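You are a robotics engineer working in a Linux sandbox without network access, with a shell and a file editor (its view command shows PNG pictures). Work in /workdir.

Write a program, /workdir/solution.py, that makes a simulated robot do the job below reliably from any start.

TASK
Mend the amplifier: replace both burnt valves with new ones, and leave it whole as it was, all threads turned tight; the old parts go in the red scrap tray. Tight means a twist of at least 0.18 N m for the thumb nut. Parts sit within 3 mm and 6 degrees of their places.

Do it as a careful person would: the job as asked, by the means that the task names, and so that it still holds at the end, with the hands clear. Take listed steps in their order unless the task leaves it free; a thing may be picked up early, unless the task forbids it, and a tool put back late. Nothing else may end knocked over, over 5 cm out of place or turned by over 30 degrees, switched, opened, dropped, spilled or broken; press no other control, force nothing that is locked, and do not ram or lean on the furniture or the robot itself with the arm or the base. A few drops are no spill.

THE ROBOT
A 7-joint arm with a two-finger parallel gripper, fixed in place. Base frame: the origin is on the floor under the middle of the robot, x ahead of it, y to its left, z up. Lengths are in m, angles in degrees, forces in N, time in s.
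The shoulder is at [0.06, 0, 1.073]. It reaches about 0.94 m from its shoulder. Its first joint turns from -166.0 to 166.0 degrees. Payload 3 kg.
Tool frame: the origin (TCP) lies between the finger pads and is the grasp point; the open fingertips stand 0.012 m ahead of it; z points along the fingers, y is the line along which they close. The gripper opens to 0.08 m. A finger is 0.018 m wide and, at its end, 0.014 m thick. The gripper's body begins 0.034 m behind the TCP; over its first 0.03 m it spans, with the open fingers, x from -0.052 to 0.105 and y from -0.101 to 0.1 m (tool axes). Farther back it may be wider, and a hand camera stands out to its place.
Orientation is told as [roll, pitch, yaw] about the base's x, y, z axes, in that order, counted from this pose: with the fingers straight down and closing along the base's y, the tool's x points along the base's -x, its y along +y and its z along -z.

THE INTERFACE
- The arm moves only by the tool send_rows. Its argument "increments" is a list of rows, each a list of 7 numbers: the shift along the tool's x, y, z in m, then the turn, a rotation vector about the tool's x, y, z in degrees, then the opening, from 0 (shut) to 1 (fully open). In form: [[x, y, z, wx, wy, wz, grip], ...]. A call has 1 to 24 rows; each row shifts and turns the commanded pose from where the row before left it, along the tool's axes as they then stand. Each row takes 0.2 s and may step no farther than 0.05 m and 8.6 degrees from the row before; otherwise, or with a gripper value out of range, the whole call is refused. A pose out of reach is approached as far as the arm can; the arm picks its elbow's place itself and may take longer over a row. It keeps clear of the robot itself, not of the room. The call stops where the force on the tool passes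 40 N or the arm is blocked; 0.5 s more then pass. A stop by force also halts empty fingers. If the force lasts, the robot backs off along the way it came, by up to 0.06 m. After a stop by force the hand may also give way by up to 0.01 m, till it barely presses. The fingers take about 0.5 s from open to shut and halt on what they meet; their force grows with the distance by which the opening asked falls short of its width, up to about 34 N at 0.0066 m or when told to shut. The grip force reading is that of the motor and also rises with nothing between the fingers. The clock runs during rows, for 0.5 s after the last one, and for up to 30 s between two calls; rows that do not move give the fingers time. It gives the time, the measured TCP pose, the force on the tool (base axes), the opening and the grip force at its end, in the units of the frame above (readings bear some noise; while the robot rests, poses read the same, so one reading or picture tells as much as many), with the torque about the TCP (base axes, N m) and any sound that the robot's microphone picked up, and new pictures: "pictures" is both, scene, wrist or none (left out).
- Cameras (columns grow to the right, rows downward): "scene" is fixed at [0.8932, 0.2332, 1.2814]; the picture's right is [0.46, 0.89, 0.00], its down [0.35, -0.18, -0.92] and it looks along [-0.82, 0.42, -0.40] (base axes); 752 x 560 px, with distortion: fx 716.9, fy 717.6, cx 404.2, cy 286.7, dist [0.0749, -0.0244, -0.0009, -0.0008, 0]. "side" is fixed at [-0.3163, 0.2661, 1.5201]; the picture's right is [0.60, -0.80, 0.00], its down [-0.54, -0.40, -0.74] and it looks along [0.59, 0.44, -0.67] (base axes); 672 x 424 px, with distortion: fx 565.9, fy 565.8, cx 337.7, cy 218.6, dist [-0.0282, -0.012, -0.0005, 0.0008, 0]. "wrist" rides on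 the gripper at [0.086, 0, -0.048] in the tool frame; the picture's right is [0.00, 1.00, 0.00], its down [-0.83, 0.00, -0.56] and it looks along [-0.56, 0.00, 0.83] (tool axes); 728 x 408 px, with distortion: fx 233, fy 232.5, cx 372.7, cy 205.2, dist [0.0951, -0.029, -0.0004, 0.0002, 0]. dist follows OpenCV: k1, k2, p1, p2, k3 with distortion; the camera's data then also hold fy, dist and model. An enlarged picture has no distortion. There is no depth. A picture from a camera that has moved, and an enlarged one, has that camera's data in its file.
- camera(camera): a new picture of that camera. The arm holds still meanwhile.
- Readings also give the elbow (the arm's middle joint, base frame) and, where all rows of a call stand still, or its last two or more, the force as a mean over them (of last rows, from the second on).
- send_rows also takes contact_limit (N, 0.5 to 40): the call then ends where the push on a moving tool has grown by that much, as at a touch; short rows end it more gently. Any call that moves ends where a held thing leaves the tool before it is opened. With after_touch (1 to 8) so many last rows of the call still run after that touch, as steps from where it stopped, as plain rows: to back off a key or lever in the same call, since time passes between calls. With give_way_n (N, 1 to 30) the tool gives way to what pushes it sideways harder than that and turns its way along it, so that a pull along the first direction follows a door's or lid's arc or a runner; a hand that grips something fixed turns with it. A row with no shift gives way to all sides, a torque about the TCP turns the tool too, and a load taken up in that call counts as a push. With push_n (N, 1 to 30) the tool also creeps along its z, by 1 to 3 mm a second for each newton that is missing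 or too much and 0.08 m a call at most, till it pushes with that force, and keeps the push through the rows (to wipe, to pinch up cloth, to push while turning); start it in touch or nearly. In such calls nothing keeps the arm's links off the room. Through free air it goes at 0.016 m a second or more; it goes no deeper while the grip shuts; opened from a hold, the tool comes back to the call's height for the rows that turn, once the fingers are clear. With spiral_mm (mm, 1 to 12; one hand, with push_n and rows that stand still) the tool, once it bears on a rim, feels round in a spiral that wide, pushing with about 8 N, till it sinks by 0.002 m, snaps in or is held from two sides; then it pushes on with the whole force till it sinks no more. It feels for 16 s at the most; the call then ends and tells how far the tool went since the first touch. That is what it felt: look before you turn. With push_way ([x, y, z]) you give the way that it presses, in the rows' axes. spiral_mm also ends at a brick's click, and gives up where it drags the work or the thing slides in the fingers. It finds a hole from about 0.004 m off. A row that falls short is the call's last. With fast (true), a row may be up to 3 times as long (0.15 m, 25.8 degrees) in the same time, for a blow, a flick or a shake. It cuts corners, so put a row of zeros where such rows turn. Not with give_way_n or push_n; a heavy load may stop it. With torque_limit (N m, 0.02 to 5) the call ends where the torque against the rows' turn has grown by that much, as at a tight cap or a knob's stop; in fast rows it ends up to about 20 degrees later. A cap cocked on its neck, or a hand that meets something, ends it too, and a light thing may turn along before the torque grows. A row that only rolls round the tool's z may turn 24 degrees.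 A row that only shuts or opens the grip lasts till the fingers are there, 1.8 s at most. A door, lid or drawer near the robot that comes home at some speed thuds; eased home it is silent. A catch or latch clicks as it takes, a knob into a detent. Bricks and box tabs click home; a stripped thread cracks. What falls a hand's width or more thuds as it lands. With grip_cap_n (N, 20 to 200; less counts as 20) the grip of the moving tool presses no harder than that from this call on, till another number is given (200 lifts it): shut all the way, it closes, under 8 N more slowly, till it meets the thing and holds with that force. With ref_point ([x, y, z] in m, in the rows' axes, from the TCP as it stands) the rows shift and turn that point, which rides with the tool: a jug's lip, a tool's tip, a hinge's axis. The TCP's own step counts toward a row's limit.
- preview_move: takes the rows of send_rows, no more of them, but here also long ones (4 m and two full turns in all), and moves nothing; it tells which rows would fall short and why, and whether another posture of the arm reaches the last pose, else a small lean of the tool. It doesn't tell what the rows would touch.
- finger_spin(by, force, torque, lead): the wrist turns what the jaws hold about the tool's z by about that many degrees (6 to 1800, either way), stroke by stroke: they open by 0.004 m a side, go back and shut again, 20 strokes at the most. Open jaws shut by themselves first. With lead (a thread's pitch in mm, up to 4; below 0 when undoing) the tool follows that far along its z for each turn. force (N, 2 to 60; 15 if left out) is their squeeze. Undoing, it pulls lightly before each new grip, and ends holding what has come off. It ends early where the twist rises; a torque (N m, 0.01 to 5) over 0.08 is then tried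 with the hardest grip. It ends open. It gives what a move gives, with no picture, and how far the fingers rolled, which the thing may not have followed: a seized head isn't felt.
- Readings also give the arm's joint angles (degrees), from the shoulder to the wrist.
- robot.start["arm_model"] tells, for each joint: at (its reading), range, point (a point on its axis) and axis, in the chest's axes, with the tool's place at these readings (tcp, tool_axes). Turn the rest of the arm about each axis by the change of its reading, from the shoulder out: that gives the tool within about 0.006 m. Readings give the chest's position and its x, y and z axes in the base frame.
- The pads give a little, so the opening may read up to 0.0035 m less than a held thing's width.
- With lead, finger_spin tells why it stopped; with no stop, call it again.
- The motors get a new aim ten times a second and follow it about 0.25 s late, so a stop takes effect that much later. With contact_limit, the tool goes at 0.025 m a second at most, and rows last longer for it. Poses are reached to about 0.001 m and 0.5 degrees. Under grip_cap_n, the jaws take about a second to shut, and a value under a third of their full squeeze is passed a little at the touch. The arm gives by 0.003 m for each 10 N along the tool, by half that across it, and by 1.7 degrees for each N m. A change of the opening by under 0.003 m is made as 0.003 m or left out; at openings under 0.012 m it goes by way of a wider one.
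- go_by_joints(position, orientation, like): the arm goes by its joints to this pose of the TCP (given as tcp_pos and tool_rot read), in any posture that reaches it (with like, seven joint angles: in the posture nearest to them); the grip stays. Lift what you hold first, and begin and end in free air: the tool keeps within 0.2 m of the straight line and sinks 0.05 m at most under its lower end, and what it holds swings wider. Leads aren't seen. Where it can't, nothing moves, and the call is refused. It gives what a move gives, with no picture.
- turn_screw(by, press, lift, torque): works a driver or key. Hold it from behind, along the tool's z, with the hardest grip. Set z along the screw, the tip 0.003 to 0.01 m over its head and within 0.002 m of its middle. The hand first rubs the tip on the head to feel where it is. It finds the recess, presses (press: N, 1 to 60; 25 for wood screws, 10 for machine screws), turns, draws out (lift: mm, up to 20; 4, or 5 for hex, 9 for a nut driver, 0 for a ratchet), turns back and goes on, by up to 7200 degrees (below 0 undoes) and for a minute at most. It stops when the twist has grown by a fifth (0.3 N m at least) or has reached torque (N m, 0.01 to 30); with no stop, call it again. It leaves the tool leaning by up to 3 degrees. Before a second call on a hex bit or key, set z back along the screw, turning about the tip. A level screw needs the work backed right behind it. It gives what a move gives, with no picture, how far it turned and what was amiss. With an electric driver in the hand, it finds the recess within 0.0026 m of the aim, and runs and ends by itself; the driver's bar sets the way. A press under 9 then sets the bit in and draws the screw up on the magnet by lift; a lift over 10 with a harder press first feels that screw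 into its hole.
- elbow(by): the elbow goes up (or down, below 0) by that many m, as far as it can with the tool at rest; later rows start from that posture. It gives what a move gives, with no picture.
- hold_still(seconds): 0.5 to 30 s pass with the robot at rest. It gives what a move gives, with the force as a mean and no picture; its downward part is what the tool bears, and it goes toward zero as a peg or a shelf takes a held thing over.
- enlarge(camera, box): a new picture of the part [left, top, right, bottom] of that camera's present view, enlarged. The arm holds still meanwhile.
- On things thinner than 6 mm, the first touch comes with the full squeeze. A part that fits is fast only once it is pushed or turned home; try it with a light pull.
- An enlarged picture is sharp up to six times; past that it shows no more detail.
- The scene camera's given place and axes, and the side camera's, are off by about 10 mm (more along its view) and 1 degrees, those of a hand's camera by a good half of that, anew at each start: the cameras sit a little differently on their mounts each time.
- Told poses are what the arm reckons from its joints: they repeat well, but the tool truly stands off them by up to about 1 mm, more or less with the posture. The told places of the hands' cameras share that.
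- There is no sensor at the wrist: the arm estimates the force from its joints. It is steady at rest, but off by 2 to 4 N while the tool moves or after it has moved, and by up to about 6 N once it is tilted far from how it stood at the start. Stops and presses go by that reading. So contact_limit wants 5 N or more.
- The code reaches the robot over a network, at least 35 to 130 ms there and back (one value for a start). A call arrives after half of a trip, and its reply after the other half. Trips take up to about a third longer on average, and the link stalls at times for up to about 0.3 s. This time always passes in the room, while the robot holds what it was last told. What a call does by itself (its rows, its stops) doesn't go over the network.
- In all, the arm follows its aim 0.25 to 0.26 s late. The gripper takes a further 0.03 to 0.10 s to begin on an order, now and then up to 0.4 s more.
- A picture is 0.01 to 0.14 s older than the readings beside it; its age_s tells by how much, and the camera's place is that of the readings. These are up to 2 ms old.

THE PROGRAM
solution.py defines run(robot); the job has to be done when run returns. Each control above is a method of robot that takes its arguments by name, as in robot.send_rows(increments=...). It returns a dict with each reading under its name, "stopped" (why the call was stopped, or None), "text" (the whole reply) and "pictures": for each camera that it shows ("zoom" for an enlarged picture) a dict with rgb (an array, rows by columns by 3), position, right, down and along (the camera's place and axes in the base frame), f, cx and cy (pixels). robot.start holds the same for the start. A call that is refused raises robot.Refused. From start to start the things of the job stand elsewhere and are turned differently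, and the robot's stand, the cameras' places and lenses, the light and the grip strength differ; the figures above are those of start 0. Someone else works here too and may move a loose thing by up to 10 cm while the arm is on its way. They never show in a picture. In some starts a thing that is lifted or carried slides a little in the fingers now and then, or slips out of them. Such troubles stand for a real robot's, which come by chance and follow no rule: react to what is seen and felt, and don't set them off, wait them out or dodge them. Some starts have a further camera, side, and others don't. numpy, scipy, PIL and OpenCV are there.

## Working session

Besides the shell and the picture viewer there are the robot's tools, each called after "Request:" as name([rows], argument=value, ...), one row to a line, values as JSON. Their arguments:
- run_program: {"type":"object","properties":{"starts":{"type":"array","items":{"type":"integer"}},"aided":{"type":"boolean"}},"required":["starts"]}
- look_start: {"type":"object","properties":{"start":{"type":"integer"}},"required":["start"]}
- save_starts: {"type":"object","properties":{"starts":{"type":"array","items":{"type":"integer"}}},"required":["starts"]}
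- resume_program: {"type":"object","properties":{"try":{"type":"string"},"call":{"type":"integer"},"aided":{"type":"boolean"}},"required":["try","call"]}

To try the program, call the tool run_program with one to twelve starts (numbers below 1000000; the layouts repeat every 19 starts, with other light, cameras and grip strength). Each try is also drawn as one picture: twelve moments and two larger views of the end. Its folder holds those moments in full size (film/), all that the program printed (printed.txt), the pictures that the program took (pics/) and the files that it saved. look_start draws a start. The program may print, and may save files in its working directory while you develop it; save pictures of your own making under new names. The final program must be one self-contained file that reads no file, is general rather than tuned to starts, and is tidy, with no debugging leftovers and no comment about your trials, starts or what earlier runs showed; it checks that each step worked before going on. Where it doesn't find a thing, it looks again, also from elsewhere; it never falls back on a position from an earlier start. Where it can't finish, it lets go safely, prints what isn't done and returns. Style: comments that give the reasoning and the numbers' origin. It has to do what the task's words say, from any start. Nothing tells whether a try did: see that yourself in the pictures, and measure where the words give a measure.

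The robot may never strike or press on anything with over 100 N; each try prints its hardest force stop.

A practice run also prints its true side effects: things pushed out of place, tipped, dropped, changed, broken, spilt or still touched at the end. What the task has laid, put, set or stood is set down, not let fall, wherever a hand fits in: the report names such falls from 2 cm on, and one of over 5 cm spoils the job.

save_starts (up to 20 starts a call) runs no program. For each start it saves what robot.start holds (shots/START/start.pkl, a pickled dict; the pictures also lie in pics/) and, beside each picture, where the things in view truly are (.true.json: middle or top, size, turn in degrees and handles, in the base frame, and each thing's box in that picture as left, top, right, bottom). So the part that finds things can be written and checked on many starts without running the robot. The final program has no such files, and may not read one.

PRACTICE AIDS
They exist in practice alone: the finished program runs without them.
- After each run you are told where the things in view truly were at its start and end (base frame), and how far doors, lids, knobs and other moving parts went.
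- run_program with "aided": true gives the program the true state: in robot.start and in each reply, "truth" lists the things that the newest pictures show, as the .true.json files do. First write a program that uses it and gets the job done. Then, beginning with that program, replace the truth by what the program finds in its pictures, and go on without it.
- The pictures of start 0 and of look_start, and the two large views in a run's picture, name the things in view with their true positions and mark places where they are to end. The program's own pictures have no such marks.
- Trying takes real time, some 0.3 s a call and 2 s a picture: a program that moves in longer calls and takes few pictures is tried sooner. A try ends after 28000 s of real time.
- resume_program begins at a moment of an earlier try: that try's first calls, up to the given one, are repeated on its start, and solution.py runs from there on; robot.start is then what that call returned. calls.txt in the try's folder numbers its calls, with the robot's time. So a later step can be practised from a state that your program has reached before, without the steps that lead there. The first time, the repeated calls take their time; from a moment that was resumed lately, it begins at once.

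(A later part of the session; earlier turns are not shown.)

```bash
cd /workdir/dev; cat p50_motion.py p60_plan.py
```

```text
# ---------------------------------------------------------------------------------------------
# Getting about: a model of the bench that every move and every viewpoint is checked against.
# ---------------------------------------------------------------------------------------------

AMPLE = 0.03        # a gap so wide that more is of no use


class Scene:
    """Where things are. A thing's name is its kind, with a number if there are several."""

    def __init__(self):
        self.bench = BENCH_GUESS
        self.poses = {}
        self.edge = -np.inf     # of the bench's front, along the amplifier's y
        self.clutter = []       # solids for whatever else stands on the bench

    def solids(self, *without):
        solids = [lambda points: points[..., 2] - self.bench] if "bench" not in without else []
        for name, pose in self.poses.items():
            if name not in without:
                solids += SOLIDS[kind(name)](pose)
        return solids + (self.clutter if "clutter" not in without else [])


class Mover(Arm):
    def __init__(self, robot):
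        super().__init__(robot)
        self.scene = Scene()
        self.camera = WRIST_CAMERA, self.R.T @ View(robot.start["pictures"]["wrist"]).told[1]
        self.mount = np.zeros(6)
        self.held = None        # name of the thing in the hand
        self.in_hand = None     # and its pose in the tool frame

    def gaps(self, p, R, points, solids):
        """For each of many tool poses, the least distance of the tool's points from the solids."""
        middle = (points.min(0) + points.max(0)) / 2
        radius = np.linalg.norm(points - middle, axis=1).max()
        gaps = np.full(len(p), AMPLE)
        for solid in solids:
            near = (solid(p + R @ middle) < radius + AMPLE) & (gaps > -AMPLE / 3)
            if near.any():
                there = solid(p[near, None] + points @ R[near].transpose(0, 2, 1))
                gaps[near] = np.minimum(gaps[near], there.min(1))
        return gaps

    def body_gaps(self, p, R, solids):
        """The same for the hand's body and the arm's links; minus infinity where it is out of reach."""
        q, reached = self.kin.solve(p, R)
        joints = self.kin.forward(q)[2]
        links = np.concatenate([np.linspace(joints[:, 3], joints[:, 5], 8, axis=1),
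                                np.linspace(joints[:, 5], joints[:, 6], 3, axis=1)], 1)
        gaps = np.minimum(nearest(solids, links).min(1) - LINK_RADIUS, self.gaps(p, R, HAND_BODY, solids))
        return np.where(reached, gaps, -np.inf)

    def tips(self):
        """Points of the fingers and of what they hold."""
        points = finger_points(self.opening).reshape(-1, 3)
        return np.vstack([points, place(self.in_hand, SKINS[kind(self.held)])]) if self.held else points

    def clearances(self, poses):
        p, R = (np.array(column) for column in zip(*poses))
        solids = self.scene.solids()
        return np.minimum(self.gaps(p, R, self.tips(), solids), self.body_gaps(p, R, solids))

    def at_ease(self, pose):
        """The nearest pose that points straight down at 0.47 to 0.62 m, where no joint is near a stop."""
        out = (pose[0] - self.kin.shoulder) * [1, 1, 0]
        return pose[0] - out + unit(out) * np.clip(np.linalg.norm(out), 0.47, 0.62), down(lean_and_twist(pose[1])[1])

    def route(self, p, R):
        """A free path to a pose, or None. Low ways come first: what slips then has less far to fall."""
        start, goal = (self.p, self.R), (p, R)
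        first, last = self.clearances([start, goal])
        first = max(first, -0.002)
        ways = [[goal]]
        for detour in (False, True):
            for height in self.scene.bench + np.array([0.06, 0.09, 0.13, 0.18, 0.23, 0.28, 0.34]):
                rise, fall = ((q + max(0, height - q[2]) * UP, turned) for q, turned in (start, goal))
                ways.append([rise, *map(self.at_ease, (rise, fall) if detour else ()), fall, goal])
        for way in ways:
            path = self.path(way, step=0.012, angle=6.0)
            points = np.array([pose[0] for pose in path])
            # The arm cuts corners, so 15 mm are kept, except near ends that are closer by design.
            needed = np.minimum(0.015, np.minimum(first + 0.1 * np.linalg.norm(points - self.p, axis=1),
                                                  last + 0.1 * np.linalg.norm(points - p, axis=1)) - 0.002)
            free = self.clearances(path)
            # The arm may be standing closer to a joint's stop than new poses are allowed to.
            leaving = np.cumsum(np.isfinite(free)) == 0
            if np.all((free > needed) | (leaving & (np.arange(len(path)) < 6))) and np.isfinite(free[-1]):
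                return way
        return None

    def travel(self, p, R):
        way = self.route(p, R)
        if way is None:
            raise GiveUp("there is no free way for the arm")
        return self.follow(way)

    def follow(self, way):
        """Go along a way. The arm lets its elbow sag over time, so that is raised when it gets low."""
        self.raise_elbow()
        stopped = self.send(self.steps(self.path(way, step=0.025 if self.held else 0.04)))
        if stopped == "out of reach":
            self.raise_elbow()
            stopped = self.move(*way[-1], step=0.02)
        return stopped

    def raise_elbow(self):
        q, reached = self.kin.solve(self.p, self.R)
        if reached[0] and abs(self.q[2] - q[0, 2]) > 15:
            sag = self.kin.forward(q)[2][0, 3, 2] - self.kin.forward(self.q[None])[2][0, 3, 2]
            if sag > 0.005:
                self.note(self.robot.elbow(by=float(sag)))

    def picture(self, target=None, radius=0.0):
        """The hand camera's view; with a target, enlarged to that radius round it."""
        if target is None:
            view = View(self.robot.camera(camera="wrist")["pictures"]["wrist"], self.mount)
        else:
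            lens = self.lens_at(self.p, self.R)
            pixels = lens.project(target + radius * np.vstack([np.eye(3), -np.eye(3)]) @ lens.pose()[1].T)
            size = np.array(lens.rgb.shape[1::-1])
            half = size / 2 * np.clip((np.ptp(pixels, axis=0) / size).max(), 1 / 6, 1)   # sharp up to 6 times
            centre = np.clip((pixels.min(0) + pixels.max(0)) / 2, half, size - half)
            reply = self.robot.enlarge(camera="wrist", box=[int(v) for v in (*(centre - half), *(centre + half))])
            view = View(reply["pictures"]["zoom"], self.mount)
        # The picture's own told place is a millimetre off the TCP's; hand and eye have to agree.
        view.told = place((self.p, self.R), WRIST_CAMERA), view.told[1]
        return view.without(place((self.p, self.R), finger_points(self.opening)), 0.002)

    def held_pose(self):
        return chain((self.p, self.R), self.in_hand)

    def lens_at(self, p, R):
        """The hand camera as it would stand at a tool pose."""
        view = View(self.robot.start["pictures"]["wrist"], self.mount)
        view.told = chain((p, R), self.camera)
        return view

    def viewpoint(self, target, radius, distance, azimuth, elevation, yaw=None, lean=(0.0, 0.0, 0.0)):
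        """A way to a pose that shows the target from about that side, or None.

        All figures are wishes; reach, obstacles and the picture's borders overrule them.
        """
        wish = direction(azimuth, elevation)
        ways = unit([wish + [x, y, 0] for x in np.arange(-3, 4) * 0.2 for y in np.arange(-3, 4) * 0.2])
        eyes = np.concatenate([target + ways * distance * k for k in (1.0, 1.25, 1.6)])
        eye_cost = np.concatenate([angle_between(ways, wish) / 10 + k for k in (0, 1.5, 4)])
        solids = self.scene.solids()
        sight = np.linspace(target + radius * unit(eyes - target), eyes, 25, axis=1)
        eye_cost[nearest(solids, sight).min(1) < 0] += 20
        outward = np.cross(-UP, unit((target - self.kin.shoulder) * [1, 1, 0]))
        leans = [(np.add(lean, k * outward), abs(k) / 12) for k in (0, 15, 30, 45, -15)]
        yaws = np.arange(0, 360, 15.0)
        wished_yaw = self.twist_now() if yaw is None else wrap(yaw, self.twist_middle(target))
        yaw_cost = np.abs(wrap(yaws, self.twist_middle(target)) - wished_yaw) / (90 if yaw is None else 15)
        R = np.array([from_rotvec(w) @ down(a) for w, _ in leans for a in yaws])
        cost = eye_cost[:, None] + np.concatenate([yaw_cost + c for _, c in leans])
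        seen = np.einsum("ei,rij->erj", target - eyes, R @ self.camera[1])
        # The target belongs between the picture's top and the fingers, 40 and 22 degrees off its middle.
        spread = np.degrees(np.arctan(radius / np.linalg.norm(target - eyes, axis=1)))[:, None]
        row, column = (np.degrees(np.arctan2(seen[..., k], seen[..., 2])) for k in (1, 0))
        lowest = -12 if self.held else 22
        cost += (np.maximum(0, spread - 40 - row) + np.maximum(0, row + spread - lowest)) / 2 + (column / 25) ** 2
        order = np.argsort(cost, axis=None)[:1500]
        for batch in np.split(order, 30):
            e, r = np.unravel_index(batch, cost.shape)
            poses = list(zip(eyes[e] - R[r] @ self.camera[0], R[r]))
            for k in np.flatnonzero(self.clearances(poses) > 0.02)[:3]:
                way = self.route(*poses[k])
                if way:
                    return way
        return None

    def look(self, target, radius, distance=0.2, azimuth=0.0, elevation=90.0, **wishes):
        way = self.viewpoint(target, radius, distance, azimuth, elevation, **wishes)
        if way is None:
            raise GiveUp("no place to look from is within reach")
        self.follow(way)
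        return self.picture(target, radius)


# ---------------------------------------------------------------------------------------------
# Choosing a grasp: it has to have room and be within reach both where a thing is and where it goes.
# ---------------------------------------------------------------------------------------------

# pose: the tool in the thing's frame, closing along its y; gap: each open finger's distance from it.
Grasp = namedtuple("Grasp", "pose width gap cost")
# start and goal are the thing's poses; cost is the sum of all that is not ideal about them.
Plan = namedtuple("Plan", "name grasp start goal cost")

HOVER = 0.045           # the hand comes and goes straight up, by more than the loose things' height
FINGER_ROOM = 0.0015    # what is left of the pictures' and the arm's errors, 1 mm each
BODY_ROOM = 0.005       # the hand's body is known less well


def grasp_at(point, width, pitch=0.0, flip=0, rise=0.0, gap=0.005, cost=0.0):
    """A grasp that comes down the thing's z, or leans toward its x by pitch; rise makes it shallow."""
    R = rot_y(-pitch) @ down(flip)
    return Grasp((np.array(point) - rise * R[:, 2], R), width, gap, cost)


def side_grasps():
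    """Across a lying valve's glass or base. The pads reach at least 4 mm past its middle."""
    return [grasp_at([0, 0, along], 2 * radius, pitch, flip, rise, gap, a + b + c + abs(pitch - 70) / 30)
            for along, radius, a in ((0.040, GLASS_RADIUS, 0), (0.032, GLASS_RADIUS, 0.2), (0.049, GLASS_RADIUS, 0.3),
                                     (0.055, GLASS_RADIUS, 1.5), (0.010, BASE_RADIUS, 1))
            for rise, b in ((0.002, 0), (0.005, 0.3), (0.008, 1.5))
            for gap, c in ((0.005, 0), (0.0025, 1.5))
            for pitch in range(40, 141, 10) for flip in (0, 180)]


def end_grasps():
    """From a lying valve's dome to the rim of its base, for one that has no room at its sides.

    End to end it is 86 mm, more than the jaws open, but 18 to 25 degrees askew it is 74 mm. With
    the pads' middle 19.5 mm off its origin, both touch 4 mm inside their edge and miss the pins.
    """
    grasps = []
    for skew in (18, 25):
        for side in range(-120, 121, 30):       # where the rim is touched; 0 is on top
            outward, _, closing = (rot_z(180 + side) @ rot_y(-skew)).T
            low = -BASE_RADIUS * np.sin(np.radians(skew))
            high = DOME_CENTRE * closing[2] + GLASS_RADIUS
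            along = unit([1, 0, 0] - closing[0] * closing)
            for y in (closing, -closing):
                R = np.column_stack([np.cross(y, along), y, along])
                corner = np.abs(outward @ R).sum() - 1      # a pad set corner first juts out farther
                p = (0.0198 + 0.006 * corner) * outward + (low + high) / 2 * closing
                grasps += [Grasp((p - rise * along, R), high - low, (FULL_OPENING - high + low) / 2, 2 * corner + cost)
                           for rise, cost in ((0.003, 4.0), (0.006, 5.0))]
    return grasps


def top_grasps(pitches):
    """Over a standing valve's dome, as deep as the stud beside the sockets lets the hand come."""
    return [grasp_at([0, 0, 0.058 - abs(pitch) * 0.0002], 2 * GLASS_RADIUS, pitch, flip, gap=0.0055)
            for pitch in pitches for flip in (0, 180)]


def holder_grasps():
    return [grasp_at([x, 0, z], 2 * HOLDER_HALF[1], pitch, flip, 0.0, gap, 30 * abs(x) + abs(pitch) / 15 + a + b)
            for x in np.arange(-5, 6) * 0.011 for pitch in (-30, -15, 0, 15, 30) for flip in (0, 180)
            for z, a in ((0.019, 0), (0.024, 1)) for gap, b in ((0.006, 0), (0.003, 1.5))]


# The fingertips end about 2 mm above the underside of these two, so that they can be set down flat.
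BAR_GRASPS = [grasp_at([0, 0, 0.0138], 2 * BAR_HALF[1], flip=flip, gap=0.008) for flip in (0, 180)]
NUT_GRASPS = [grasp_at([0, 0, 0.0148], 2 * NUT_RADIUS, gap=0.009)]


def spun(pose, angles, cost=0.0):
    """A round thing's pose, turned about its own axis, as (pose, cost) pairs; cost is per degree."""
    return [((pose[0], pose[1] @ rot_z(angle)), cost * abs(angle)) for angle in angles]


def resting(sort, point, R):
    """The pose in which a thing rests on the level of point, with its middle over that point."""
    skin = SKINS[sort] @ R.T
    middle = (skin.min(0) + skin.max(0)) / 2
    return point - [middle[0], middle[1], skin[:, 2].min()], R


class Planner(Mover):
    def rate(self, name, pairs):
        """The cost of each (thing's pose, grasp) pair; infinite where there is no room or no reach."""
        p, R = (np.array(column) for column in zip(*[chain(pose, grasp.pose) for pose, grasp in pairs]))
        opening = np.array([grasp.width + 2 * grasp.gap for _, grasp in pairs])
        solids = self.scene.solids(name)
        # The hand feels its way down, so its fingertips need no room over the bench itself.
        beside = self.scene.solids(name, "bench") + [lambda points: points[..., 2] - self.scene.bench + FINGER_ROOM]
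        fingers, body = np.zeros(len(p)), np.full(len(p), -np.inf)
        for value in np.unique(opening):
            these = opening == value
            fingers[these] = self.gaps(p[these], R[these], finger_points(value).reshape(-1, 3), beside)
        left = fingers > FINGER_ROOM
        if left.any():
            body[left] = self.gaps(p[left], R[left], HAND_BODY, solids)
        for height in (0.0, HOVER):
            left = body > BODY_ROOM
            if left.any():
                body[left] = np.minimum(body[left], self.body_gaps(p[left] + height * UP, R[left], solids))
        lean = angle_between(R[:, :, 2], -UP)
        # finger_spin and every later turn are better off with the wrist away from its end stops.
        twist = [abs(wrap(lean_and_twist(turned)[1] - self.twist_middle(point))) for point, turned in zip(p, R)]
        cost = (3 * ramp(fingers, 0.005, FINGER_ROOM) ** 2 + 3 * ramp(body, 0.020, BODY_ROOM) ** 2
                + (lean / 60) ** 2 + (np.array(twist) / 200) ** 2)
        return np.where(body > BODY_ROOM, cost, np.inf)

    def plan(self, name, grasps, starts, goals):
        """The best way to take a thing to one of its goals, or None. Starts and goals are (pose, cost)."""
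        first = self.rate(name, [(pose, grasp) for grasp in grasps for pose, _ in starts]).reshape(len(grasps), -1)
        first += np.add.outer([grasp.cost for grasp in grasps], [cost for _, cost in starts])
        goal_costs = np.array([cost for _, cost in goals])
        best = None
        for k in np.argsort(first.min(1))[:60]:
            if not goals or first[k].min() + goal_costs.min() >= (best.cost if best else np.inf):
                break
            total = first[k].min() + goal_costs + self.rate(name, [(pose, grasps[k]) for pose, _ in goals])
            if total.min() < (best.cost if best else np.inf):
                best = Plan(name, grasps[k], starts[first[k].argmin()][0], goals[total.argmin()][0], total.min())
        return best

    def free_places(self, name, turns, room, near, count=40):
        """(pose, cost) pairs for a thing on bare bench, with room round it, the nearest to a point first."""
        amp, sort = self.scene.poses["amp"], kind(name)
        points = plane(amp, (-0.36, 0.50), (-0.34, 0.16), 0.0, 0.015).reshape(-1, 3)
        distance = np.linalg.norm((points - self.kin.shoulder)[:, :2], axis=1)
        solids = self.scene.solids(name, "bench") + [lambda points: local(amp, points)[..., 1] - self.scene.edge]
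        # Between 0.33 and 0.76 m from the shoulder, the hand can point straight down at any yaw.
        points = points[(distance > 0.33) & (distance < 0.76) & (nearest(solids, points + 0.01 * UP) > room)]
        places = []
        for R, turn_cost in turns:
            p = points + resting(sort, np.zeros(3), R)[0]
            gaps = self.gaps(p, np.broadcast_to(R, (len(p), 3, 3)), SKINS[sort], solids)
            cost = turn_cost + 10 * np.linalg.norm(points - near, axis=1) + 3 * ramp(gaps, AMPLE, room)
            places += [((p[k], R), cost[k]) for k in np.argsort(cost) if gaps[k] > room][:max(3, count // len(turns))]
        return sorted(places, key=lambda pair: pair[1])[:count]
```

```bash
cd /workdir/dev; cat p70_find.py p80_handle.py
```

```text
# ---------------------------------------------------------------------------------------------
# Finding the things on the bench, and finding them again.
# ---------------------------------------------------------------------------------------------

NEW, OLD = ("new 0", "new 1"), ("old 0", "old 1")
# The least pattern score and outline share that are taken for the thing itself.
CONVINCING = dict(bar=(0.4, 0.45), nut=(0.3, 0.45), tray=(0.45, 0.5), holder=(0.8, 0.45), card=(0.5, 0.15),
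                  new=(0.4, 0.45), old=(0.3, 0.4))
RADIUS = dict(tray=0.125, holder=0.085, bar=0.07, nut=0.03, new=0.06, old=0.06)     # that a picture needs


def is_valve(name):
    return kind(name) in ("new", "old")


def standing(pose):
    return pose[1][2, 2] > 0.7


def middle(name, pose):
    return place(pose, [0, 0, 0.029 if is_valve(name) else 0.008])


class Finder(Planner):
    def amp(self, x=0.0, y=0.0, z=0.0):
        return place(self.scene.poses["amp"], [x, y, z])

    def front(self):
        """The azimuth that the amplifier's front panel faces."""
        return heading(-self.scene.poses["amp"][1][:, 1])

    def ground(self, point, height=0.0):
        return np.append(point[:2], self.scene.bench + height), self.scene.poses["amp"][1]

    def socket(self, k):
        """A valve's pose in a socket: its mark faces the red arrow in front."""
        return self.amp(SOCKET_X[k], 0, SOCKET_TOP), rot_z(self.front())

    def holes(self):
        return [lifted(self.scene.poses["holder"], HOLDER_HEIGHT, x) for x in HOLE_X]

    def find_amp(self):
        """Look down on the benches, first where the fixed cameras show the red tray."""
        pictures = self.robot.start["pictures"]
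        trays = [spot_tray(View(pictures[camera])) for camera in pictures if camera != "wrist"]
        azimuths = [self.kin.azimuth(tray) + 15 for tray in trays if tray is not None]
        here = self.kin.azimuth(self.p)
        azimuths += sorted(range(-140, 141, 40), key=lambda azimuth: abs(azimuth - here))
        for azimuth in azimuths:
            # From 0.4 m over the bench, the wide hand camera takes in all of it.
            self.travel(self.kin.shoulder * [1, 1, 0] + 0.45 * direction(azimuth) + (BENCH_GUESS + 0.41) * UP, down(azimuth))
            view = self.picture()
            tray = spot_tray(view)
            amp = None if tray is None else spot_amp(view, tray, self.kin.shoulder)
            if amp is not None and self.calibrate(amp):
                return view, tray
        raise GiveUp("the amplifier was not found")

    def set_amp(self, amp):
        self.scene.bench = amp[0][2]
        self.scene.poses.update(amp=amp, bar=lifted(amp, POST_TOP), nut=lifted(amp, POST_TOP + BAR_THICKNESS))
        self.scene.poses.update({name: self.socket(k) for k, name in enumerate(OLD)})

    def calibrate(self, rough):
        """Measure the amplifier from six sides, which also tells how the hand camera sits on its mount."""
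        self.set_amp(rough)
        self.scene.poses["card"] = self.amp(0.42, 0.14), rough[1]       # till it is measured: a wide one
        views = []
        for side, elevation, distance, lean in ((0, 75, 0.36, -20), (0, 85, 0.2, 0), (-80, 60, 0.2, 0),
                                                (0, 45, 0.18, 25), (80, 60, 0.2, 0), (170, 80, 0.22, 0)):
            yaw = self.front() + 180 + side
            views.append(self.look(self.amp(0, -0.005, 0.10), 0.075, distance, yaw + 180, elevation,
                                   yaw=yaw, lean=lean * np.cross(-UP, direction(yaw))))
        amp, share = fit(views, whole_amp_outlines, rough, [0.02, 0.02, 0.02, 0.03, 0.03, 5],
                         [0.014, 0.01, 0.006, 0.003, 0.002, 0.0015, 0.001], assembled_solids(rough), calibrate=True)
        say('calibrate', amp[0], heading(amp[1][:, 0]), share, self.mount)
        if share < 0.6:
            self.mount[:] = 0
            self.scene = Scene()
            return False
        self.set_amp((amp[0], rot_z(heading(amp[1][:, 0]))))
        return True

    def measure(self, name, views, pose, rough=True):
        """A resting thing's pose and the share of its outlines that the views confirm.

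        A rough pose may be 15 mm and 20 degrees off, any other 3 mm and 3 degrees.
        """
        outlines, solids = LOOKS[kind(name)][4], self.scene.solids(name, "bench", "clutter")
        if self.held:
            solids += SOLIDS[kind(self.held)](self.held_pose())
        if not is_valve(name):
            reaches = [0.008, 0.005, 0.003, 0.0015, 0.001] if rough else [0.003, 0.0015, 0.001]
            return fit(views, outlines, pose, [0.01, 0.01, 0.0004, 0.05, 0.05, 0.01 if name == "nut" else 5], reaches, solids)
        if standing(pose):
            pose = hunt(views, upright_outlines, pose, [0.003, 0.003, 0, 0, 0, 0], solids) if rough else pose
            return fit(views, upright_outlines, pose, [0.002, 0.002, 0.0003, 0.1, 0.1, 0.01], [0.0015, 0.001], solids)
        if "holder" in self.scene.poses:        # its shaded side and its holes would pass for the black base
            views = [view.without([place(self.scene.poses["holder"], SKINS["holder"])], 0.0005) for view in views]
        if not rough:
            return fit(views, outlines, pose, [0.001, 0.001, 0.0002, 0.1, 0.1, 1], [0.002, 0.0015, 0.001], solids)
        level, found = np.append(middle(name, pose)[:2], place(pose, VALVE_SKIN)[:, 2].min()), []
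        # On its base and its thinner glass a valve dips by 2 degrees; with its pins on the holder, by 11.
        for dip, doubt in ((2, 0.0), (11, 0.08)):
            pose = resting("new", level, rot_z(heading(pose[1][:, 2])) @ rot_y(90 + dip))
            pose = hunt(views, outlines, pose, [0.006, 0.006, 0, 0, 0, 10], solids)
            pose, share = fit(views, outlines, pose, [0.002, 0.002, 0.0004, 0.3, 0.3, 3], [0.002, 0.0015, 0.001], solids)
            found.append((pose, share - doubt))
        return max(found, key=lambda pair: pair[1])

    def close_views(self, name, pose):
        if is_valve(name) and not standing(pose):
            pins = heading(-pose[1][:, 2])
            sides = [(pins, 88), (pins - 50, 60), (pins + 50, 60)]
        else:
            sides = [(self.front(), 55 if is_valve(name) else 80), (self.front() + 45, 55)]
        radius = RADIUS[kind(name)]
        return [self.look(middle(name, pose), radius, 0.12 + radius, *side) for side in sides]

    def examine(self, name, pose, views=None):
        """Look closely at a place. If the thing is there, the scene takes its measured pose."""
        self.scene.poses[name] = pose
        pose, share = self.measure(name, views or self.close_views(name, pose), pose)
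        del self.scene.poses[name]
        say('examine', name, share, middle(name, pose), heading(pose[1][:, 2 if is_valve(name) and not standing(pose) else 0]))
        if share > CONVINCING[kind(name)][1]:
            self.scene.poses[name] = pose
        return name in self.scene.poses

    def confirm(self, name):
        """One picture from where the hand is: is the thing still in its place? If so, that is trimmed."""
        pose = self.scene.poses[name]
        now, share = self.measure(name, [self.picture(middle(name, pose), RADIUS[kind(name)])], pose, rough=False)
        say('confirm', name, share, 1000 * (middle(name, now) - middle(name, pose)), rotvec(now[1] @ pose[1].T)[2])
        if share > 0.3:
            self.scene.poses[name] = now
        return share > 0.3

    def pick_out(self, name, view, centre, half, height=0.0):
        """Find a thing in a wide view: the likeliest places are looked at closely till one is it."""
        self.scene.poses.pop(name, None)
        solids = self.scene.solids("bench", "clutter")
        for score, pose in spot(kind(name), view, self.ground(centre, height), half, solids, count=3):
            say('spot', name, score, middle(name, pose))
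            if score > CONVINCING[kind(name)][0] and self.examine(name, pose, [view] if name in ("tray", "card") else None):
                return True
        return False

    def wide_view(self, centre, side=0.0):
        return self.look(self.ground(centre)[0], 0.19, 0.33, self.front() + side, 80)

    def find(self, name, near):
        """Search round a place, then all over the bench, then once more from another side."""
        self.scene.poses.pop(name, None)
        if kind(name) == "new" and "holder" in self.scene.poses and self.find_standing([name]):
            return
        for side in (0, 120):
            for centre in (near, self.amp(0.29, -0.01), self.amp(0.0, -0.12), self.amp(0.0, 0.08)):
                view = self.wide_view(centre, side)
                heights = [0.0] if name in ("tray", "holder", "card") else [0.0, DECK]
                if any(self.pick_out(name, view, centre, 0.15, height) for height in heights):
                    return
        raise GiveUp(f"{name} was not found")

    def find_standing(self, names):
        """See whether new valves that are not yet found stand in the holder."""
        views = self.close_views("holder", self.scene.poses["holder"])
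        for hole in self.free_holes():
            missing = [name for name in names if name not in self.scene.poses]
            if missing:
                self.examine(missing[0], hole, views)
        return all(name in self.scene.poses for name in names)

    def free_holes(self):
        return [hole for hole in self.holes()
                if all(np.linalg.norm(pose[0] - hole[0]) > 0.012 for name, pose in self.scene.poses.items() if is_valve(name))]

    def survey(self):
        overview, tray = self.find_amp()
        right = self.wide_view(self.amp(0.29, -0.01))
        wide_card = self.scene.poses["card"]
        if not self.pick_out("card", right, self.amp(0.29, 0.16), (0.2, 0.05)):
            self.scene.poses["card"] = wide_card
        for name, centre, half in (("tray", tray, 0.06), ("holder", self.amp(0.29, 0.03), 0.12)):
            if not self.pick_out(name, right, centre, half):
                self.find(name, centre)
        self.find_standing(NEW)
        front = self.wide_view(self.amp(0.0, -0.12))
        for name in NEW:
            if not (name in self.scene.poses or self.pick_out(name, right, self.amp(0.29, 0.03), 0.13)
                    or self.pick_out(name, front, self.amp(0, -0.12), (0.2, 0.08))):
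                self.find(name, self.scene.poses["holder"][0])
        self.scene.edge, clutter = map_bench([overview, right, front], self.scene.poses["amp"], self.scene.solids("bench"))
        self.scene.clutter = [clutter]

    def locate_mark(self, name):
        """Go round a standing valve till its mark shows; its pose is then turned to face that way."""
        pose = self.scene.poses[name]
        unseen, tried = np.ones(360, bool), []
        for _ in range(5):
            # Next comes the side with the most that is still unseen, and that was not tried yet.
            gain = ndimage.uniform_filter1d(unseen.astype(float), 110, mode="wrap")
            azimuths = np.arange(360) + heading(pose[1][:, 0])
            gain -= 0.001 * np.abs(wrap(azimuths - self.front())) + sum(np.abs(wrap(azimuths - a)) < 25 for a in tried)
            tried.append(azimuths[np.argmax(gain)])
            view = self.look(place(pose, [0, 0, 0.014]), 0.035, 0.15, tried[-1], 48)
            now, share = self.measure(name, [view], pose)
            clear = find_mark(view, now, self.scene.solids(name, "bench", "clutter"))
            say('mark', share, np.nanmax(clear), np.nanargmax(clear), int(np.isfinite(clear).sum()), now[0])
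            if share < 0.35:
                raise Mishap(name, "it does not stand where it did")
            unseen &= np.isnan(clear)
            if np.any(clear > 0.2):
                self.scene.poses[name] = now[0], now[1] @ rot_z(np.nanargmax(clear))
                return True
        return False


# ---------------------------------------------------------------------------------------------
# Taking and putting.
# ---------------------------------------------------------------------------------------------

TOUCH = 6.0             # N; the force reading is off by up to 4 N while the arm moves
GRIP = 40.0             # N; above what the jaws have, but under a cap they shut gently
GIVE = 0.0003           # m for each N, by the data sheet
STILL = np.zeros(6)


class Handler(Finder):
    grasp = None

    def send(self, steps, **options):
        stopped = super().send(steps, **options)
        if self.held and abs(self.opening - self.grasp.width) > 0.006:
            raise Mishap(self.held, "it slipped in the fingers")
        return stopped

    def lower(self, p, R, beyond=0.0):
        """Go straight down to a pose, feeling for a touch. Returns how far above it the hand ended."""
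        self.move(p - beyond * UP, R, step=0.004, contact_limit=TOUCH)
        say('lower', 1000 * (self.p - p))
        return self.p[2] - p[2]

    def press(self, force, steps=(STILL,) * 3, **options):
        """Push straight down with a force, through these rows."""
        return self.send(steps, push_n=force, push_way=[float(v) for v in self.R.T @ -UP], **options)

    def rise(self, by=HOVER):
        self.move(self.p + by * UP, step=0.012)

    def grip(self, plan):
        """Go to a thing, look at it once more from just above, and shut the jaws on it."""
        name, grasp = plan.name, plan.grasp
        tool = chain(plan.start, grasp.pose)
        say('PLAN', name, plan.cost, grasp.pose[0], grasp.pose[1][:, 2], grasp.width, 'goal', middle(name, plan.goal))
        self.asked_opening = grasp.width + 2 * grasp.gap
        self.travel(tool[0] + HOVER * UP, tool[1])
        before = self.scene.poses[name]
        if not self.confirm(name):
            raise Mishap(name, "it is not where it was")
        p, R = chain(self.scene.poses[name], chain(inverse(before), tool))
        self.move(p + 0.028 * UP, R)
        if self.lower(p, R) > 0.003:
            raise Mishap(name, "a finger met something on its way down")
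        self.set_opening(0.0, grip_cap_n=GRIP)
        # The pads give, so the opening reads up to 3.5 mm short.
        if not -0.004 < self.opening - grasp.width < 0.003:
            raise Mishap(name, "the jaws did not shut to its width")
        self.held, self.grasp, self.in_hand = name, grasp, inverse(grasp.pose)
        del self.scene.poses[name]

    def take(self, plan):
        self.grip(plan)
        self.rise()

    def carry(self, goals, onto=None):
        """Bring the held thing over the best of its goals; returns the tool's pose for that goal.

        goals is a function, for they change if the thing that they lie on has been moved.
        """
        for _ in range(3):
            pairs = goals()
            costs = self.rate(self.held, [(pose, self.grasp) for pose, _ in pairs]) + [cost for _, cost in pairs]
            if not np.isfinite(costs).any():
                raise Mishap(self.held, "there is no room where it should go")
            p, R = chain(pairs[np.argmin(costs)][0], self.grasp.pose)
            self.travel(p + HOVER * UP, R)
            self.picture(middle(self.held, self.held_pose()), 0.06)
            if onto is None:
                return p, R
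            before = self.scene.poses[onto]
            if self.confirm(onto):
                return p, R
            self.find(onto, before[0])
        raise GiveUp(f"{onto} does not stay in its place")

    def release(self):
        self.scene.poses[self.held] = self.held_pose()
        self.held = None
        self.set_opening(self.grasp.width + 2 * self.grasp.gap)
        self.rise()

    def put(self, goals, onto=None):
        p, R = self.carry(goals, onto)
        self.move(p + 0.02 * UP, R)
        self.lower(p, R, beyond=0.008)
        name = self.held
        self.release()
        self.scene.poses[name] = chain((p, R), inverse(self.grasp.pose))

    def feel_in(self, p, R, rim, spiral):
        """Lower a part into its place; if it lands on a rim, this high up, feel round for the way in."""
        self.move(p + (rim + 0.012) * UP, R)
        if self.lower(p, R, beyond=0.006) > rim / 2:
            self.press(8, spiral_mm=spiral)
            say('spiral', 1000 * (self.p - p))
        return self.p[2] - p[2]

    def let_go(self):
        """Set down whatever is still in the jaws where it is, and back off."""
        name, self.held = self.held, None
        if name:
            self.scene.poses[name] = self.held_pose()
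            if self.opening > 0.005:
                self.lower(np.append(self.p[:2], self.scene.bench + FINGERTIP), self.R)
        self.set_opening(min(FULL_OPENING, self.opening + 0.01))
        self.rise()
```

```bash
cd /workdir/dev; cat p85_job.py main.py tape.py; cat offline.py lib.py
```

```text
# ---------------------------------------------------------------------------------------------
# The job.
# ---------------------------------------------------------------------------------------------

PITCH = 0.8             # mm, of the M5 stud
TIGHT = 0.30            # N m; well over the 0.18 asked for


class Job(Handler):
    def persist(self, step, *arguments):
        """Run a step; after a mishap, find the thing again and start the step afresh."""
        for _ in range(6):
            try:
                return step(*arguments)
            except Mishap as mishap:
                print(mishap)
                say('MISHAP', mishap)
                self.let_go()
                last = self.scene.poses[mishap.name]
                if not self.examine(mishap.name, last):
                    self.find(mishap.name, last[0])
        raise GiveUp("one step went wrong six times")

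    def choose(self, name, grasps, starts, goals):
        plan = self.plan(name, grasps, starts, goals)
        if plan is None:
            raise GiveUp(f"there is no room to move {name}")
        return plan

    def parking(self, name):
        yaws = range(0, 360, 30)
        return self.free_places(name, [(rot_z(self.front() + yaw), 0) for yaw in yaws], 0.02,
                                self.amp(-0.06, -0.15) if name == "bar" else self.amp(-0.16, -0.11), 60)

    def take_nut_off(self):
        goals = self.parking("nut")
        self.grip(self.choose("nut", NUT_GRASPS, spun(self.scene.poses["nut"], range(0, 360, 15)), goals))
        self.held = None
        for _ in range(8):
            reply = self.note(self.robot.finger_spin(by=-1800, force=20, torque=1.0, lead=-PITCH))
            if self.opening < 2 * NUT_RADIUS + 0.002:
                break
        self.held = "nut"
        self.set_opening(0.0)
        self.rise()
        self.put(lambda: goals)

    def take_bar_off(self):
        goals = self.parking("bar")
        self.take(self.choose("bar", BAR_GRASPS, [(self.scene.poses["bar"], 0)], goals))
        self.put(lambda: goals)

    def tray_places(self, name):
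        """A valve comes out upright, so its base is set on the tray's floor with its dome still raised."""
        tray, places = self.scene.poses["tray"], []
        solids = self.scene.solids(name, "bench")
        for x, y in ((-0.04, 0), (0.04, 0), (0, -0.025), (0, 0.025), (-0.02, -0.02), (0.02, 0.02), (0, 0)):
            for yaw in range(0, 360, 45):
                flat = resting("old", place(tray, [x, y, TRAY_FLOOR]), tray[1] @ rot_z(yaw) @ LYING)
                room = nearest(solids, place(flat, VALVE_SKIN) + 0.012 * UP).min()
                for raised in (0, 15, 30) if room > 0.005 else ():
                    R = flat[1] @ rot_y(-raised)
                    p = np.append(flat[0][:2], resting("old", place(tray, [0, 0, TRAY_FLOOR]), R)[0][2])
                    places.append(((p, R), raised / 8 + 2 * (x == y == 0) - 50 * room))
        return places

    def scrap(self, name):
        pose = self.scene.poses[name]
        self.take(self.choose(name, top_grasps(range(-40, 41, 10)), spun(pose, range(0, 360, 15)), self.tray_places(name)))
        self.put(lambda: self.tray_places(name), "tray")

    def hole_places(self):
        return [pair for hole in self.free_holes() for pair in spun(hole, range(0, 360, 15))]

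    def plan_upright(self, name):
        grasps = [grasp for grasp in side_grasps() if grasp.pose[1][2, 2] < -0.1]
        return self.plan(name, grasps, spun(self.scene.poses[name], range(-24, 25, 6), 0.1), self.hole_places())

    def open_places(self, name):
        """Where a valve lies so that the hand can take it by its sides, leaning over its dome."""
        turns = [(rot_z(self.front() + yaw) @ rot_y(92), 0) for yaw in range(-60, 61, 30)]
        places = self.free_places(name, turns, 0.012, self.amp(0.08, -0.13))
        after = self.rate(name, [(pose, grasp_at([0, 0, 0.049], 2 * GLASS_RADIUS, 70, 180, 0.005)) for pose, _ in places])
        return [(pose, cost + more) for (pose, cost), more in zip(places, after) if np.isfinite(more)]

    def plan_clearing(self, name):
        pose, goals = self.scene.poses[name], self.open_places(name)
        return cheapest([self.plan(name, side_grasps(), spun(pose, range(-24, 25, 6), 0.1), goals),
                         self.plan(name, end_grasps(), spun(pose, range(-48, 49, 8), 0.02), goals)])

    def stand_in_holder(self):
        """The leaning hand hides the holder from its camera, so the touch has to tell that it is in."""
        for _ in range(3):
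            if abs(self.feel_in(*self.carry(self.hole_places), SPIGOT_LENGTH, 8)) < 0.004:
                return self.release()
            self.rise()
            if not self.examine("holder", last := self.scene.poses["holder"]):
                self.find("holder", last[0])
        raise Mishap(self.held, "it does not go into the holder")

    def stand_one_up(self, names):
        """Get one of these new valves to stand in the holder, and tell which."""
        cleared = []
        for _ in range(6):
            for name in names:
                if standing(self.scene.poses[name]):
                    return name
            upright = cheapest([self.plan_upright(name) for name in names])
            clearing = None
            if upright is None or upright.cost > 6:
                clearing = cheapest([self.plan_clearing(name) for name in names if name not in cleared])
            if upright and (clearing is None or upright.cost < clearing.cost + 4):
                self.take(upright)
                self.stand_in_holder()
            elif clearing:
                self.take(clearing)
                self.put(lambda: [(clearing.goal, 0)])
                cleared.append(clearing.name)
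                if not self.examine(clearing.name, clearing.goal):
                    self.find(clearing.name, clearing.goal[0])
            else:
                self.move_holder_aside(names)
        raise GiveUp("no new valve could be stood in the holder")

    def plan_holder(self, goals):
        pose = self.scene.poses["holder"]
        # At the end of its reach the hand has to lean; the jaws then tip the light block a little.
        tipped = [(chain(pose, (0.018 * (UP - rot_x(a) @ UP), rot_x(a))), abs(a) / 3) for a in (0, -8, 8)]
        return self.choose("holder", holder_grasps(), tipped, goals)

    def move_holder_aside(self, names):
        holder = self.scene.poses.pop("holder")
        wanted = cheapest([self.plan_clearing(name) for name in names])
        self.scene.poses["holder"] = holder
        if wanted is None:
            raise GiveUp("no new valve lies where the hand can take it")
        hand = place(chain(wanted.start, wanted.grasp.pose), np.vstack([HAND_BODY, *finger_points(FULL_OPENING)]))
        turns = [(holder[1] @ rot_z(yaw), abs(yaw) / 30) for yaw in (0, -15, 15, 90)]
        goals = [(pose, cost) for pose, cost in self.free_places("holder", turns, 0.006, holder[0], 400)
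                 if nearest(holder_solids(pose), hand).min() > 0.008][:60]
        plan = self.plan_holder(goals)
        self.take(plan)
        self.put(lambda: [(plan.goal, 0)])
        if not self.examine("holder", plan.goal):
            self.find("holder", plan.goal[0])

    def push_home(self):
        """Push harder in steps of about 5 N till the socket snaps, then ease off without pulling."""
        snapped, pushed = False, 0.0
        while not snapped and self.force[2] < 31 and pushed < 0.03:
            stopped = self.shift(-0.002 * UP)
            pushed = 0.0 if stopped else pushed + 0.002     # a stop takes the push back by itself
            snapped = "snap" in self.reply["text"]
            say('push', pushed, self.p, self.force, snapped)
            if stopped:
                break
        self.shift(max(0.0, pushed - 0.002) * UP)
        say('relaxed', self.p, self.force)
        return snapped

    def plug_in(self, k):
        name = self.stand_one_up([name for name in NEW if name not in self.seated])
        if not self.locate_mark(name):
            raise GiveUp("the white mark was not found")
        goal = self.socket(k)
        # The hand camera sits along the tool's x; it should have the mark in view.
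        grasps = [Grasp(chain((np.zeros(3), rot_z(yaw)), grasp.pose), grasp.width, grasp.gap, 0.0)
                  for grasp in top_grasps(range(-30, 31, 10))[::2] for yaw in range(0, 360, 15)]
        grasps = [grasp._replace(cost=3 * ramp(abs(heading(grasp.pose[1][:, 0])), 45, 75) + angle_between(grasp.pose[1][:, 2], -UP) / 10)
                  for grasp in grasps]
        self.take(self.choose(name, grasps, [(self.scene.poses[name], 0)], [(goal, 0)]))
        p, R = self.carry(lambda: [(goal, 0)])
        self.feel_in(p, R, SPIGOT_LENGTH, 4)
        self.push_home()
        self.release()
        self.scene.poses[name] = goal
        self.seated.append(name)
        self.examine(name, goal)
        self.scene.poses[name] = goal

    def put_bar_on(self):
        goals = spun(lifted(self.scene.poses["amp"], POST_TOP), (0, 180))
        self.examine("bar", self.scene.poses["bar"])
        self.take(self.choose("bar", BAR_GRASPS, [(self.scene.poses["bar"], 0)], goals))
        self.feel_in(*self.carry(lambda: goals), STUD_TOP - POST_TOP, 4)
        self.release()

    def put_nut_on(self):
        goals = spun(lifted(self.scene.poses["amp"], POST_TOP + BAR_THICKNESS), range(0, 360, 15))
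        self.examine("nut", self.scene.poses["nut"])
        self.take(self.choose("nut", NUT_GRASPS, spun(self.scene.poses["nut"], range(0, 360, 15)), goals))
        p, R = self.carry(lambda: goals)
        self.feel_in(p, R, 0.018, 4)
        self.held = None
        for _ in range(6):
            reply = self.note(self.robot.finger_spin(by=1800, force=20, torque=TIGHT, lead=PITCH))
            say('spin', 1000 * (self.p - p))
            if reply["stopped"] and self.prove_tight():
                break
        self.set_opening(0.044)
        self.rise()

    def twist(self):
        """The torque against tightening. One reading has 0.06 N m of noise, so four are averaged."""
        return np.mean([self.note(self.robot.hold_still(seconds=0.5))["torque"][2] for _ in range(4)])

    def prove_tight(self):
        """Turn the nut on with the full grip, through one of its facets at most, and read the twist."""
        idle = self.twist()
        self.set_opening(0.0)
        for _ in range(16):
            self.send([[0, 0, 0, 0, 0, 3.0]])
            if self.reply["torque"][2] - idle > TIGHT and self.twist() - idle > TIGHT:
                return True
        self.set_opening(0.038)
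        return False

    def mend(self):
        self.seated = []
        self.survey()
        self.persist(self.take_nut_off)
        self.persist(self.take_bar_off)
        for name in OLD:
            self.persist(self.scrap, name)
        self.look(self.scene.poses["tray"][0], 0.11, 0.22, self.front(), 88)
        for k in range(2):
            self.persist(self.plug_in, k)
        self.persist(self.put_bar_on)
        self.persist(self.put_nut_on)
        self.look(self.amp(0, 0, 0.1), 0.075, 0.2, self.front(), 45)


def cheapest(plans):
    return min((plan for plan in plans if plan), key=lambda plan: plan.cost, default=None)


def run(robot):
    Job(robot).mend()

# ---- development harness (not part of the final program) ----
import pickle as _pk, time as _time, traceback as _tb
_SKIP=('time','tcp_pos','tool_rot','wrist_force','torque','opening','grasp_force','joint angles','elbow','chest position','chest axes','joints allow a turn about the tool\'s z of','mean force','stops so far','stopped','truth')
_LOGFILE='log.txt'
def say(*a):
    with open(_LOGFILE,'a') as f: print(*[np.round(x,4).tolist() if isinstance(x,(np.ndarray,np.floating,float)) else x for x in a],file=f)
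def read_tape(path):
    out=[]
    with open(path,'rb') as f:
        while True:
            try: out.append(_pk.load(f))
            except EOFError: return out
class Tape:
    def __init__(self,robot,old=None,upto=0,out='tape.pkl'):
        self._r=robot; self._old=old; self._upto=upto; self.n=0; self._f=open(out,'wb') if out else None
        self.start=old[0][2] if old else robot.start
        self.Refused=robot.Refused if robot else Exception
        self.last=self.start; self._dump(('start',{},self.start))
    def _dump(self,x):
        if self._f: _pk.dump(x,self._f); self._f.flush()
    def __getattr__(self,name):
        def call(**k):
            if name=='preview_move' and self._r: return self._r.preview_move(**k)
            self.n+=1
            if self.n<=self._upto:
                if self.n>=len(self._old): raise SystemExit('tape ended')
                n0,k0,r=self._old[self.n]
                if n0!=name: raise SystemExit(f'tape differs at {self.n}: {n0} vs {name}')
            else:
                try: r=getattr(self._r,name)(**k)
                except self.Refused as e:
                    say(self.n,name,'REFUSED',str(e)[:200]); self.n-=1; raise
            self._dump((name,k,r)); self.last=r
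            a={x:(f'{len(v)}r' if x=='increments' else np.round(v,3).tolist() if not isinstance(v,str) else v) for x,v in k.items()}
            if name in('camera','enlarge'): say(f'#{self.n}',name,*a.values())
            else:
                extra=[l[:170] for l in r['text'].split('\n') if l.strip() and l.split(':')[0] not in _SKIP]
                say(f'#{self.n}',name[:6],*[f'{x[:7]}={v}' if x!='increments' else v for x,v in a.items()],'t%.0f'%r['time'],r['tcp_pos'],np.round(r['tool_rot']).astype(int).tolist(),'F',np.round(r['wrist_force']).astype(int).tolist(),'Tz',r['torque'][2],'o',r['opening'],round(r['grasp_force']),'q',np.round(r['joint angles']).astype(int).tolist(),(r['stopped'] or '').split('; the comm')[0].replace('the force on the tool changed by as much as was asked','TOUCH'),*[x for x in extra if not x.startswith('stopped in')])
            return r
        return call
RESUME=None
_run=run
def run(robot):
    global TAPE
    TAPE=Tape(robot,read_tape(f'/workdir/runs/{RESUME[0]}/tape.pkl'),RESUME[1]) if RESUME else Tape(robot)
    try: _run(TAPE)
    except Exception:
        say(_tb.format_exc()); print(_tb.format_exc()[-600:])
from lib import *
import sys
VERBOSE=True
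exec(open(sys.argv[1]).read()); _pk=pickle
import os; os.chdir('/tmp')
run(replay(sys.argv[2]))
import glob
exec(''.join(open(f).read() for f in sorted(glob.glob('/workdir/dev/p[0-8][0-9]_*.py'))))
import util, pickle, time, sys
def read_tape(path):
    import pickle
    out=[]
    with open(glob.glob(f'/workdir/runs/{path}*/tape.pkl')[0],'rb') as f:
        while True:
            try: out.append(pickle.load(f))
            except EOFError: return out
def tool_pose(r): return np.array(r['tcp_pos']),Rotation.from_euler('xyz',r['tool_rot'],degrees=True).as_matrix()@FINGERS_DOWN
def tape_views(tape,mount):
    out={}
    for n,(name,k,r) in enumerate(tape):
        if n and 'tcp_pos' in r and name not in('camera','enlarge'): last=r
        if name in('camera','enlarge'):
            pic=list(r['pictures'].values())[0]
            out[n]=View(pic,mount).without(list(place(tool_pose(last),finger_points(last['opening']))),0.003)
    return out
def tape_truth(tape):
    out={}
    for name,k,r in tape:
        for t in r.get('truth') or []:
            out.setdefault(t['name'],[])
            if not any(u.get('centre')==t.get('centre') for u in out[t['name']]): out[t['name']].append({k:v for k,v in t.items() if k!='box'})
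    return out
def overlay(view,pose,outlines,solids=(),reach=None,scale=1,im=None):
    if im is None:
        im=view.picture['rgb'].copy(); im[view.open==0]=im[view.open==0]//2+[0,0,60]
        im=cv2.resize(im,None,fx=scale,fy=scale,interpolation=cv2.INTER_CUBIC)
    for loop,*_ in outlines(local(pose,view.pose()[0])):
        pts=place(pose,subdivide(loop,0.002)); pts=pts[view.sees(pts,solids)]
        for u,v in (view.project(pts)+0.5)*scale-0.5:
            if 0<=u<im.shape[1]-1 and 0<=v<im.shape[0]-1: im[int(round(v)),int(round(u))]=(0,255,255)
    if reach:
        p,n,e,w=find_edges(view,pose,outlines,reach,solids,0.0)
        for (u,v),ww in zip((e+0.5)*scale-0.5,w):
            if ww>0.2 and 0<=u<im.shape[1]-1 and 0<=v<im.shape[0]-1: im[int(round(v)),int(round(u))]=(0,255,0)
    return im
import os
def calibrated(run):
    tape=read_tape(run); mount=np.zeros(6); V=list(tape_views(tape,mount).values()); T=tape_truth(tape)
    b=T['retainer bar'][0]; true=(np.array(b['centre'])-0.134*UP,rot_z(b['yaw']))
    fn=f'/tmp/cal_{run}.pkl'
    if os.path.exists(fn): amp,m=pickle.load(open(fn,'rb')); mount+=m
    else:
        amp,share=fit(V[1:7],whole_amp_outlines,true,[0.02,0.02,0.02,0.03,0.03,5],[0.014,0.01,0.006,0.003,0.002,0.0015,0.001],assembled_solids(true),True)
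        pickle.dump((amp,mount),open(fn,'wb'))
    return tape,V,T,amp
RUNS=['012_start%d'%i for i in (20,21,22,23,24,26,31,33,37)]+['011_start32']
def crop_overlay(view,pose,outlines,solids=(),half=0.06,W=360,centre=None,reach=None):
    c=place(pose,[0,0,0.029]) if centre is None else centre
    s=W/2/(half*view.scale(c)); im=overlay(view,pose,outlines,solids,reach,scale=s)
    u,v=((view.project(c)+0.5)*s).astype(int); u=int(np.clip(u,0,im.shape[1]));v=int(np.clip(v,0,im.shape[0]))
    return np.pad(im,((W//2,W//2),(W//2,W//2),(0,0)))[v:v+W,u:u+W]
def layout(i,clutter=True):
    P=pickle.load(open('/workdir/dev/layouts.pkl','rb'))[i]
    class R: start=pickle.load(open(f'/workdir/shots/{i}/start.pkl','rb'))
    m=Handler(R); m.scene.poses=P; amp=P['amp']
    if clutter:
        m.scene.clutter=[box(amp,[0.425,-0.2,0],[1.0,0.14,0.04]),box(amp,[-1,-0.22,0],[-0.19,0.4,0.04])]; m.scene.edge=-0.22
    return m
def draw_scene(m,extra=(),xr=(-0.2,0.5),yr=(-0.25,0.22),cell=0.001,z=0.016,text=''):
    amp=m.scene.poses['amp']; pts=plane(amp,xr,yr,z,cell); im=np.full(pts.shape[:2]+(3,),235,np.uint8)
    for s in m.scene.clutter: im[s(pts)<0]=(170,170,200)
    col=dict(amp=(120,120,120),tray=(220,40,40),holder=(200,150,80),card=(200,200,150),new=(30,30,120),old=(100,60,0),bar=(120,60,40),nut=(220,200,0))
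    for n,p in m.scene.poses.items():
        im[nearest(SOLIDS[kind(n)](p),pts)<0]=col[kind(n)]
        if kind(n) in('new','old'): im[nearest(SOLIDS[kind(n)](p),pts+0.05*UP)<0]=(0,160,255)
    r=np.linalg.norm((pts-m.kin.shoulder)[...,:2],axis=-1); im[np.abs(r-0.80)<cell/2]=(0,180,0)
    for points,c in extra:
        for x,y,_ in local(amp,points): cv2.circle(im,(int((x-xr[0])/cell),int((y-yr[0])/cell)),1,c,-1)
    im=im[::-1].copy(); cv2.putText(im,text,(4,18),0,0.6,(0,0,0),2); return im
_H={'np':np}; exec(open('/workdir/dev/tape.py').read().split('RESUME=None')[0],_H)
def say(*a,**k):
    print(*[np.round(x,4).tolist() if isinstance(x,(np.ndarray,np.floating,float)) else x for x in a])
VERBOSE=False
_H['_LOGFILE']='/tmp/replay_log.txt'
def replay(run,upto=10**6):
    return _H['Tape'](None,read_tape(run),upto,None)
def pics(run,ns,W=520,cols=3,fn='/workdir/pics/a.png'):
    tape=read_tape(run); ims=[]
    for n in ns:
        rgb=list(tape[n][2]['pictures'].values())[0]['rgb']; im=cv2.resize(rgb,(W,int(W*rgb.shape[0]/rgb.shape[1])),interpolation=cv2.INTER_AREA)
        cv2.putText(im,str(n),(4,18),0,0.6,(0,255,255),2); ims.append(im)
    util.save(fn,util.tile(ims,cols))
```

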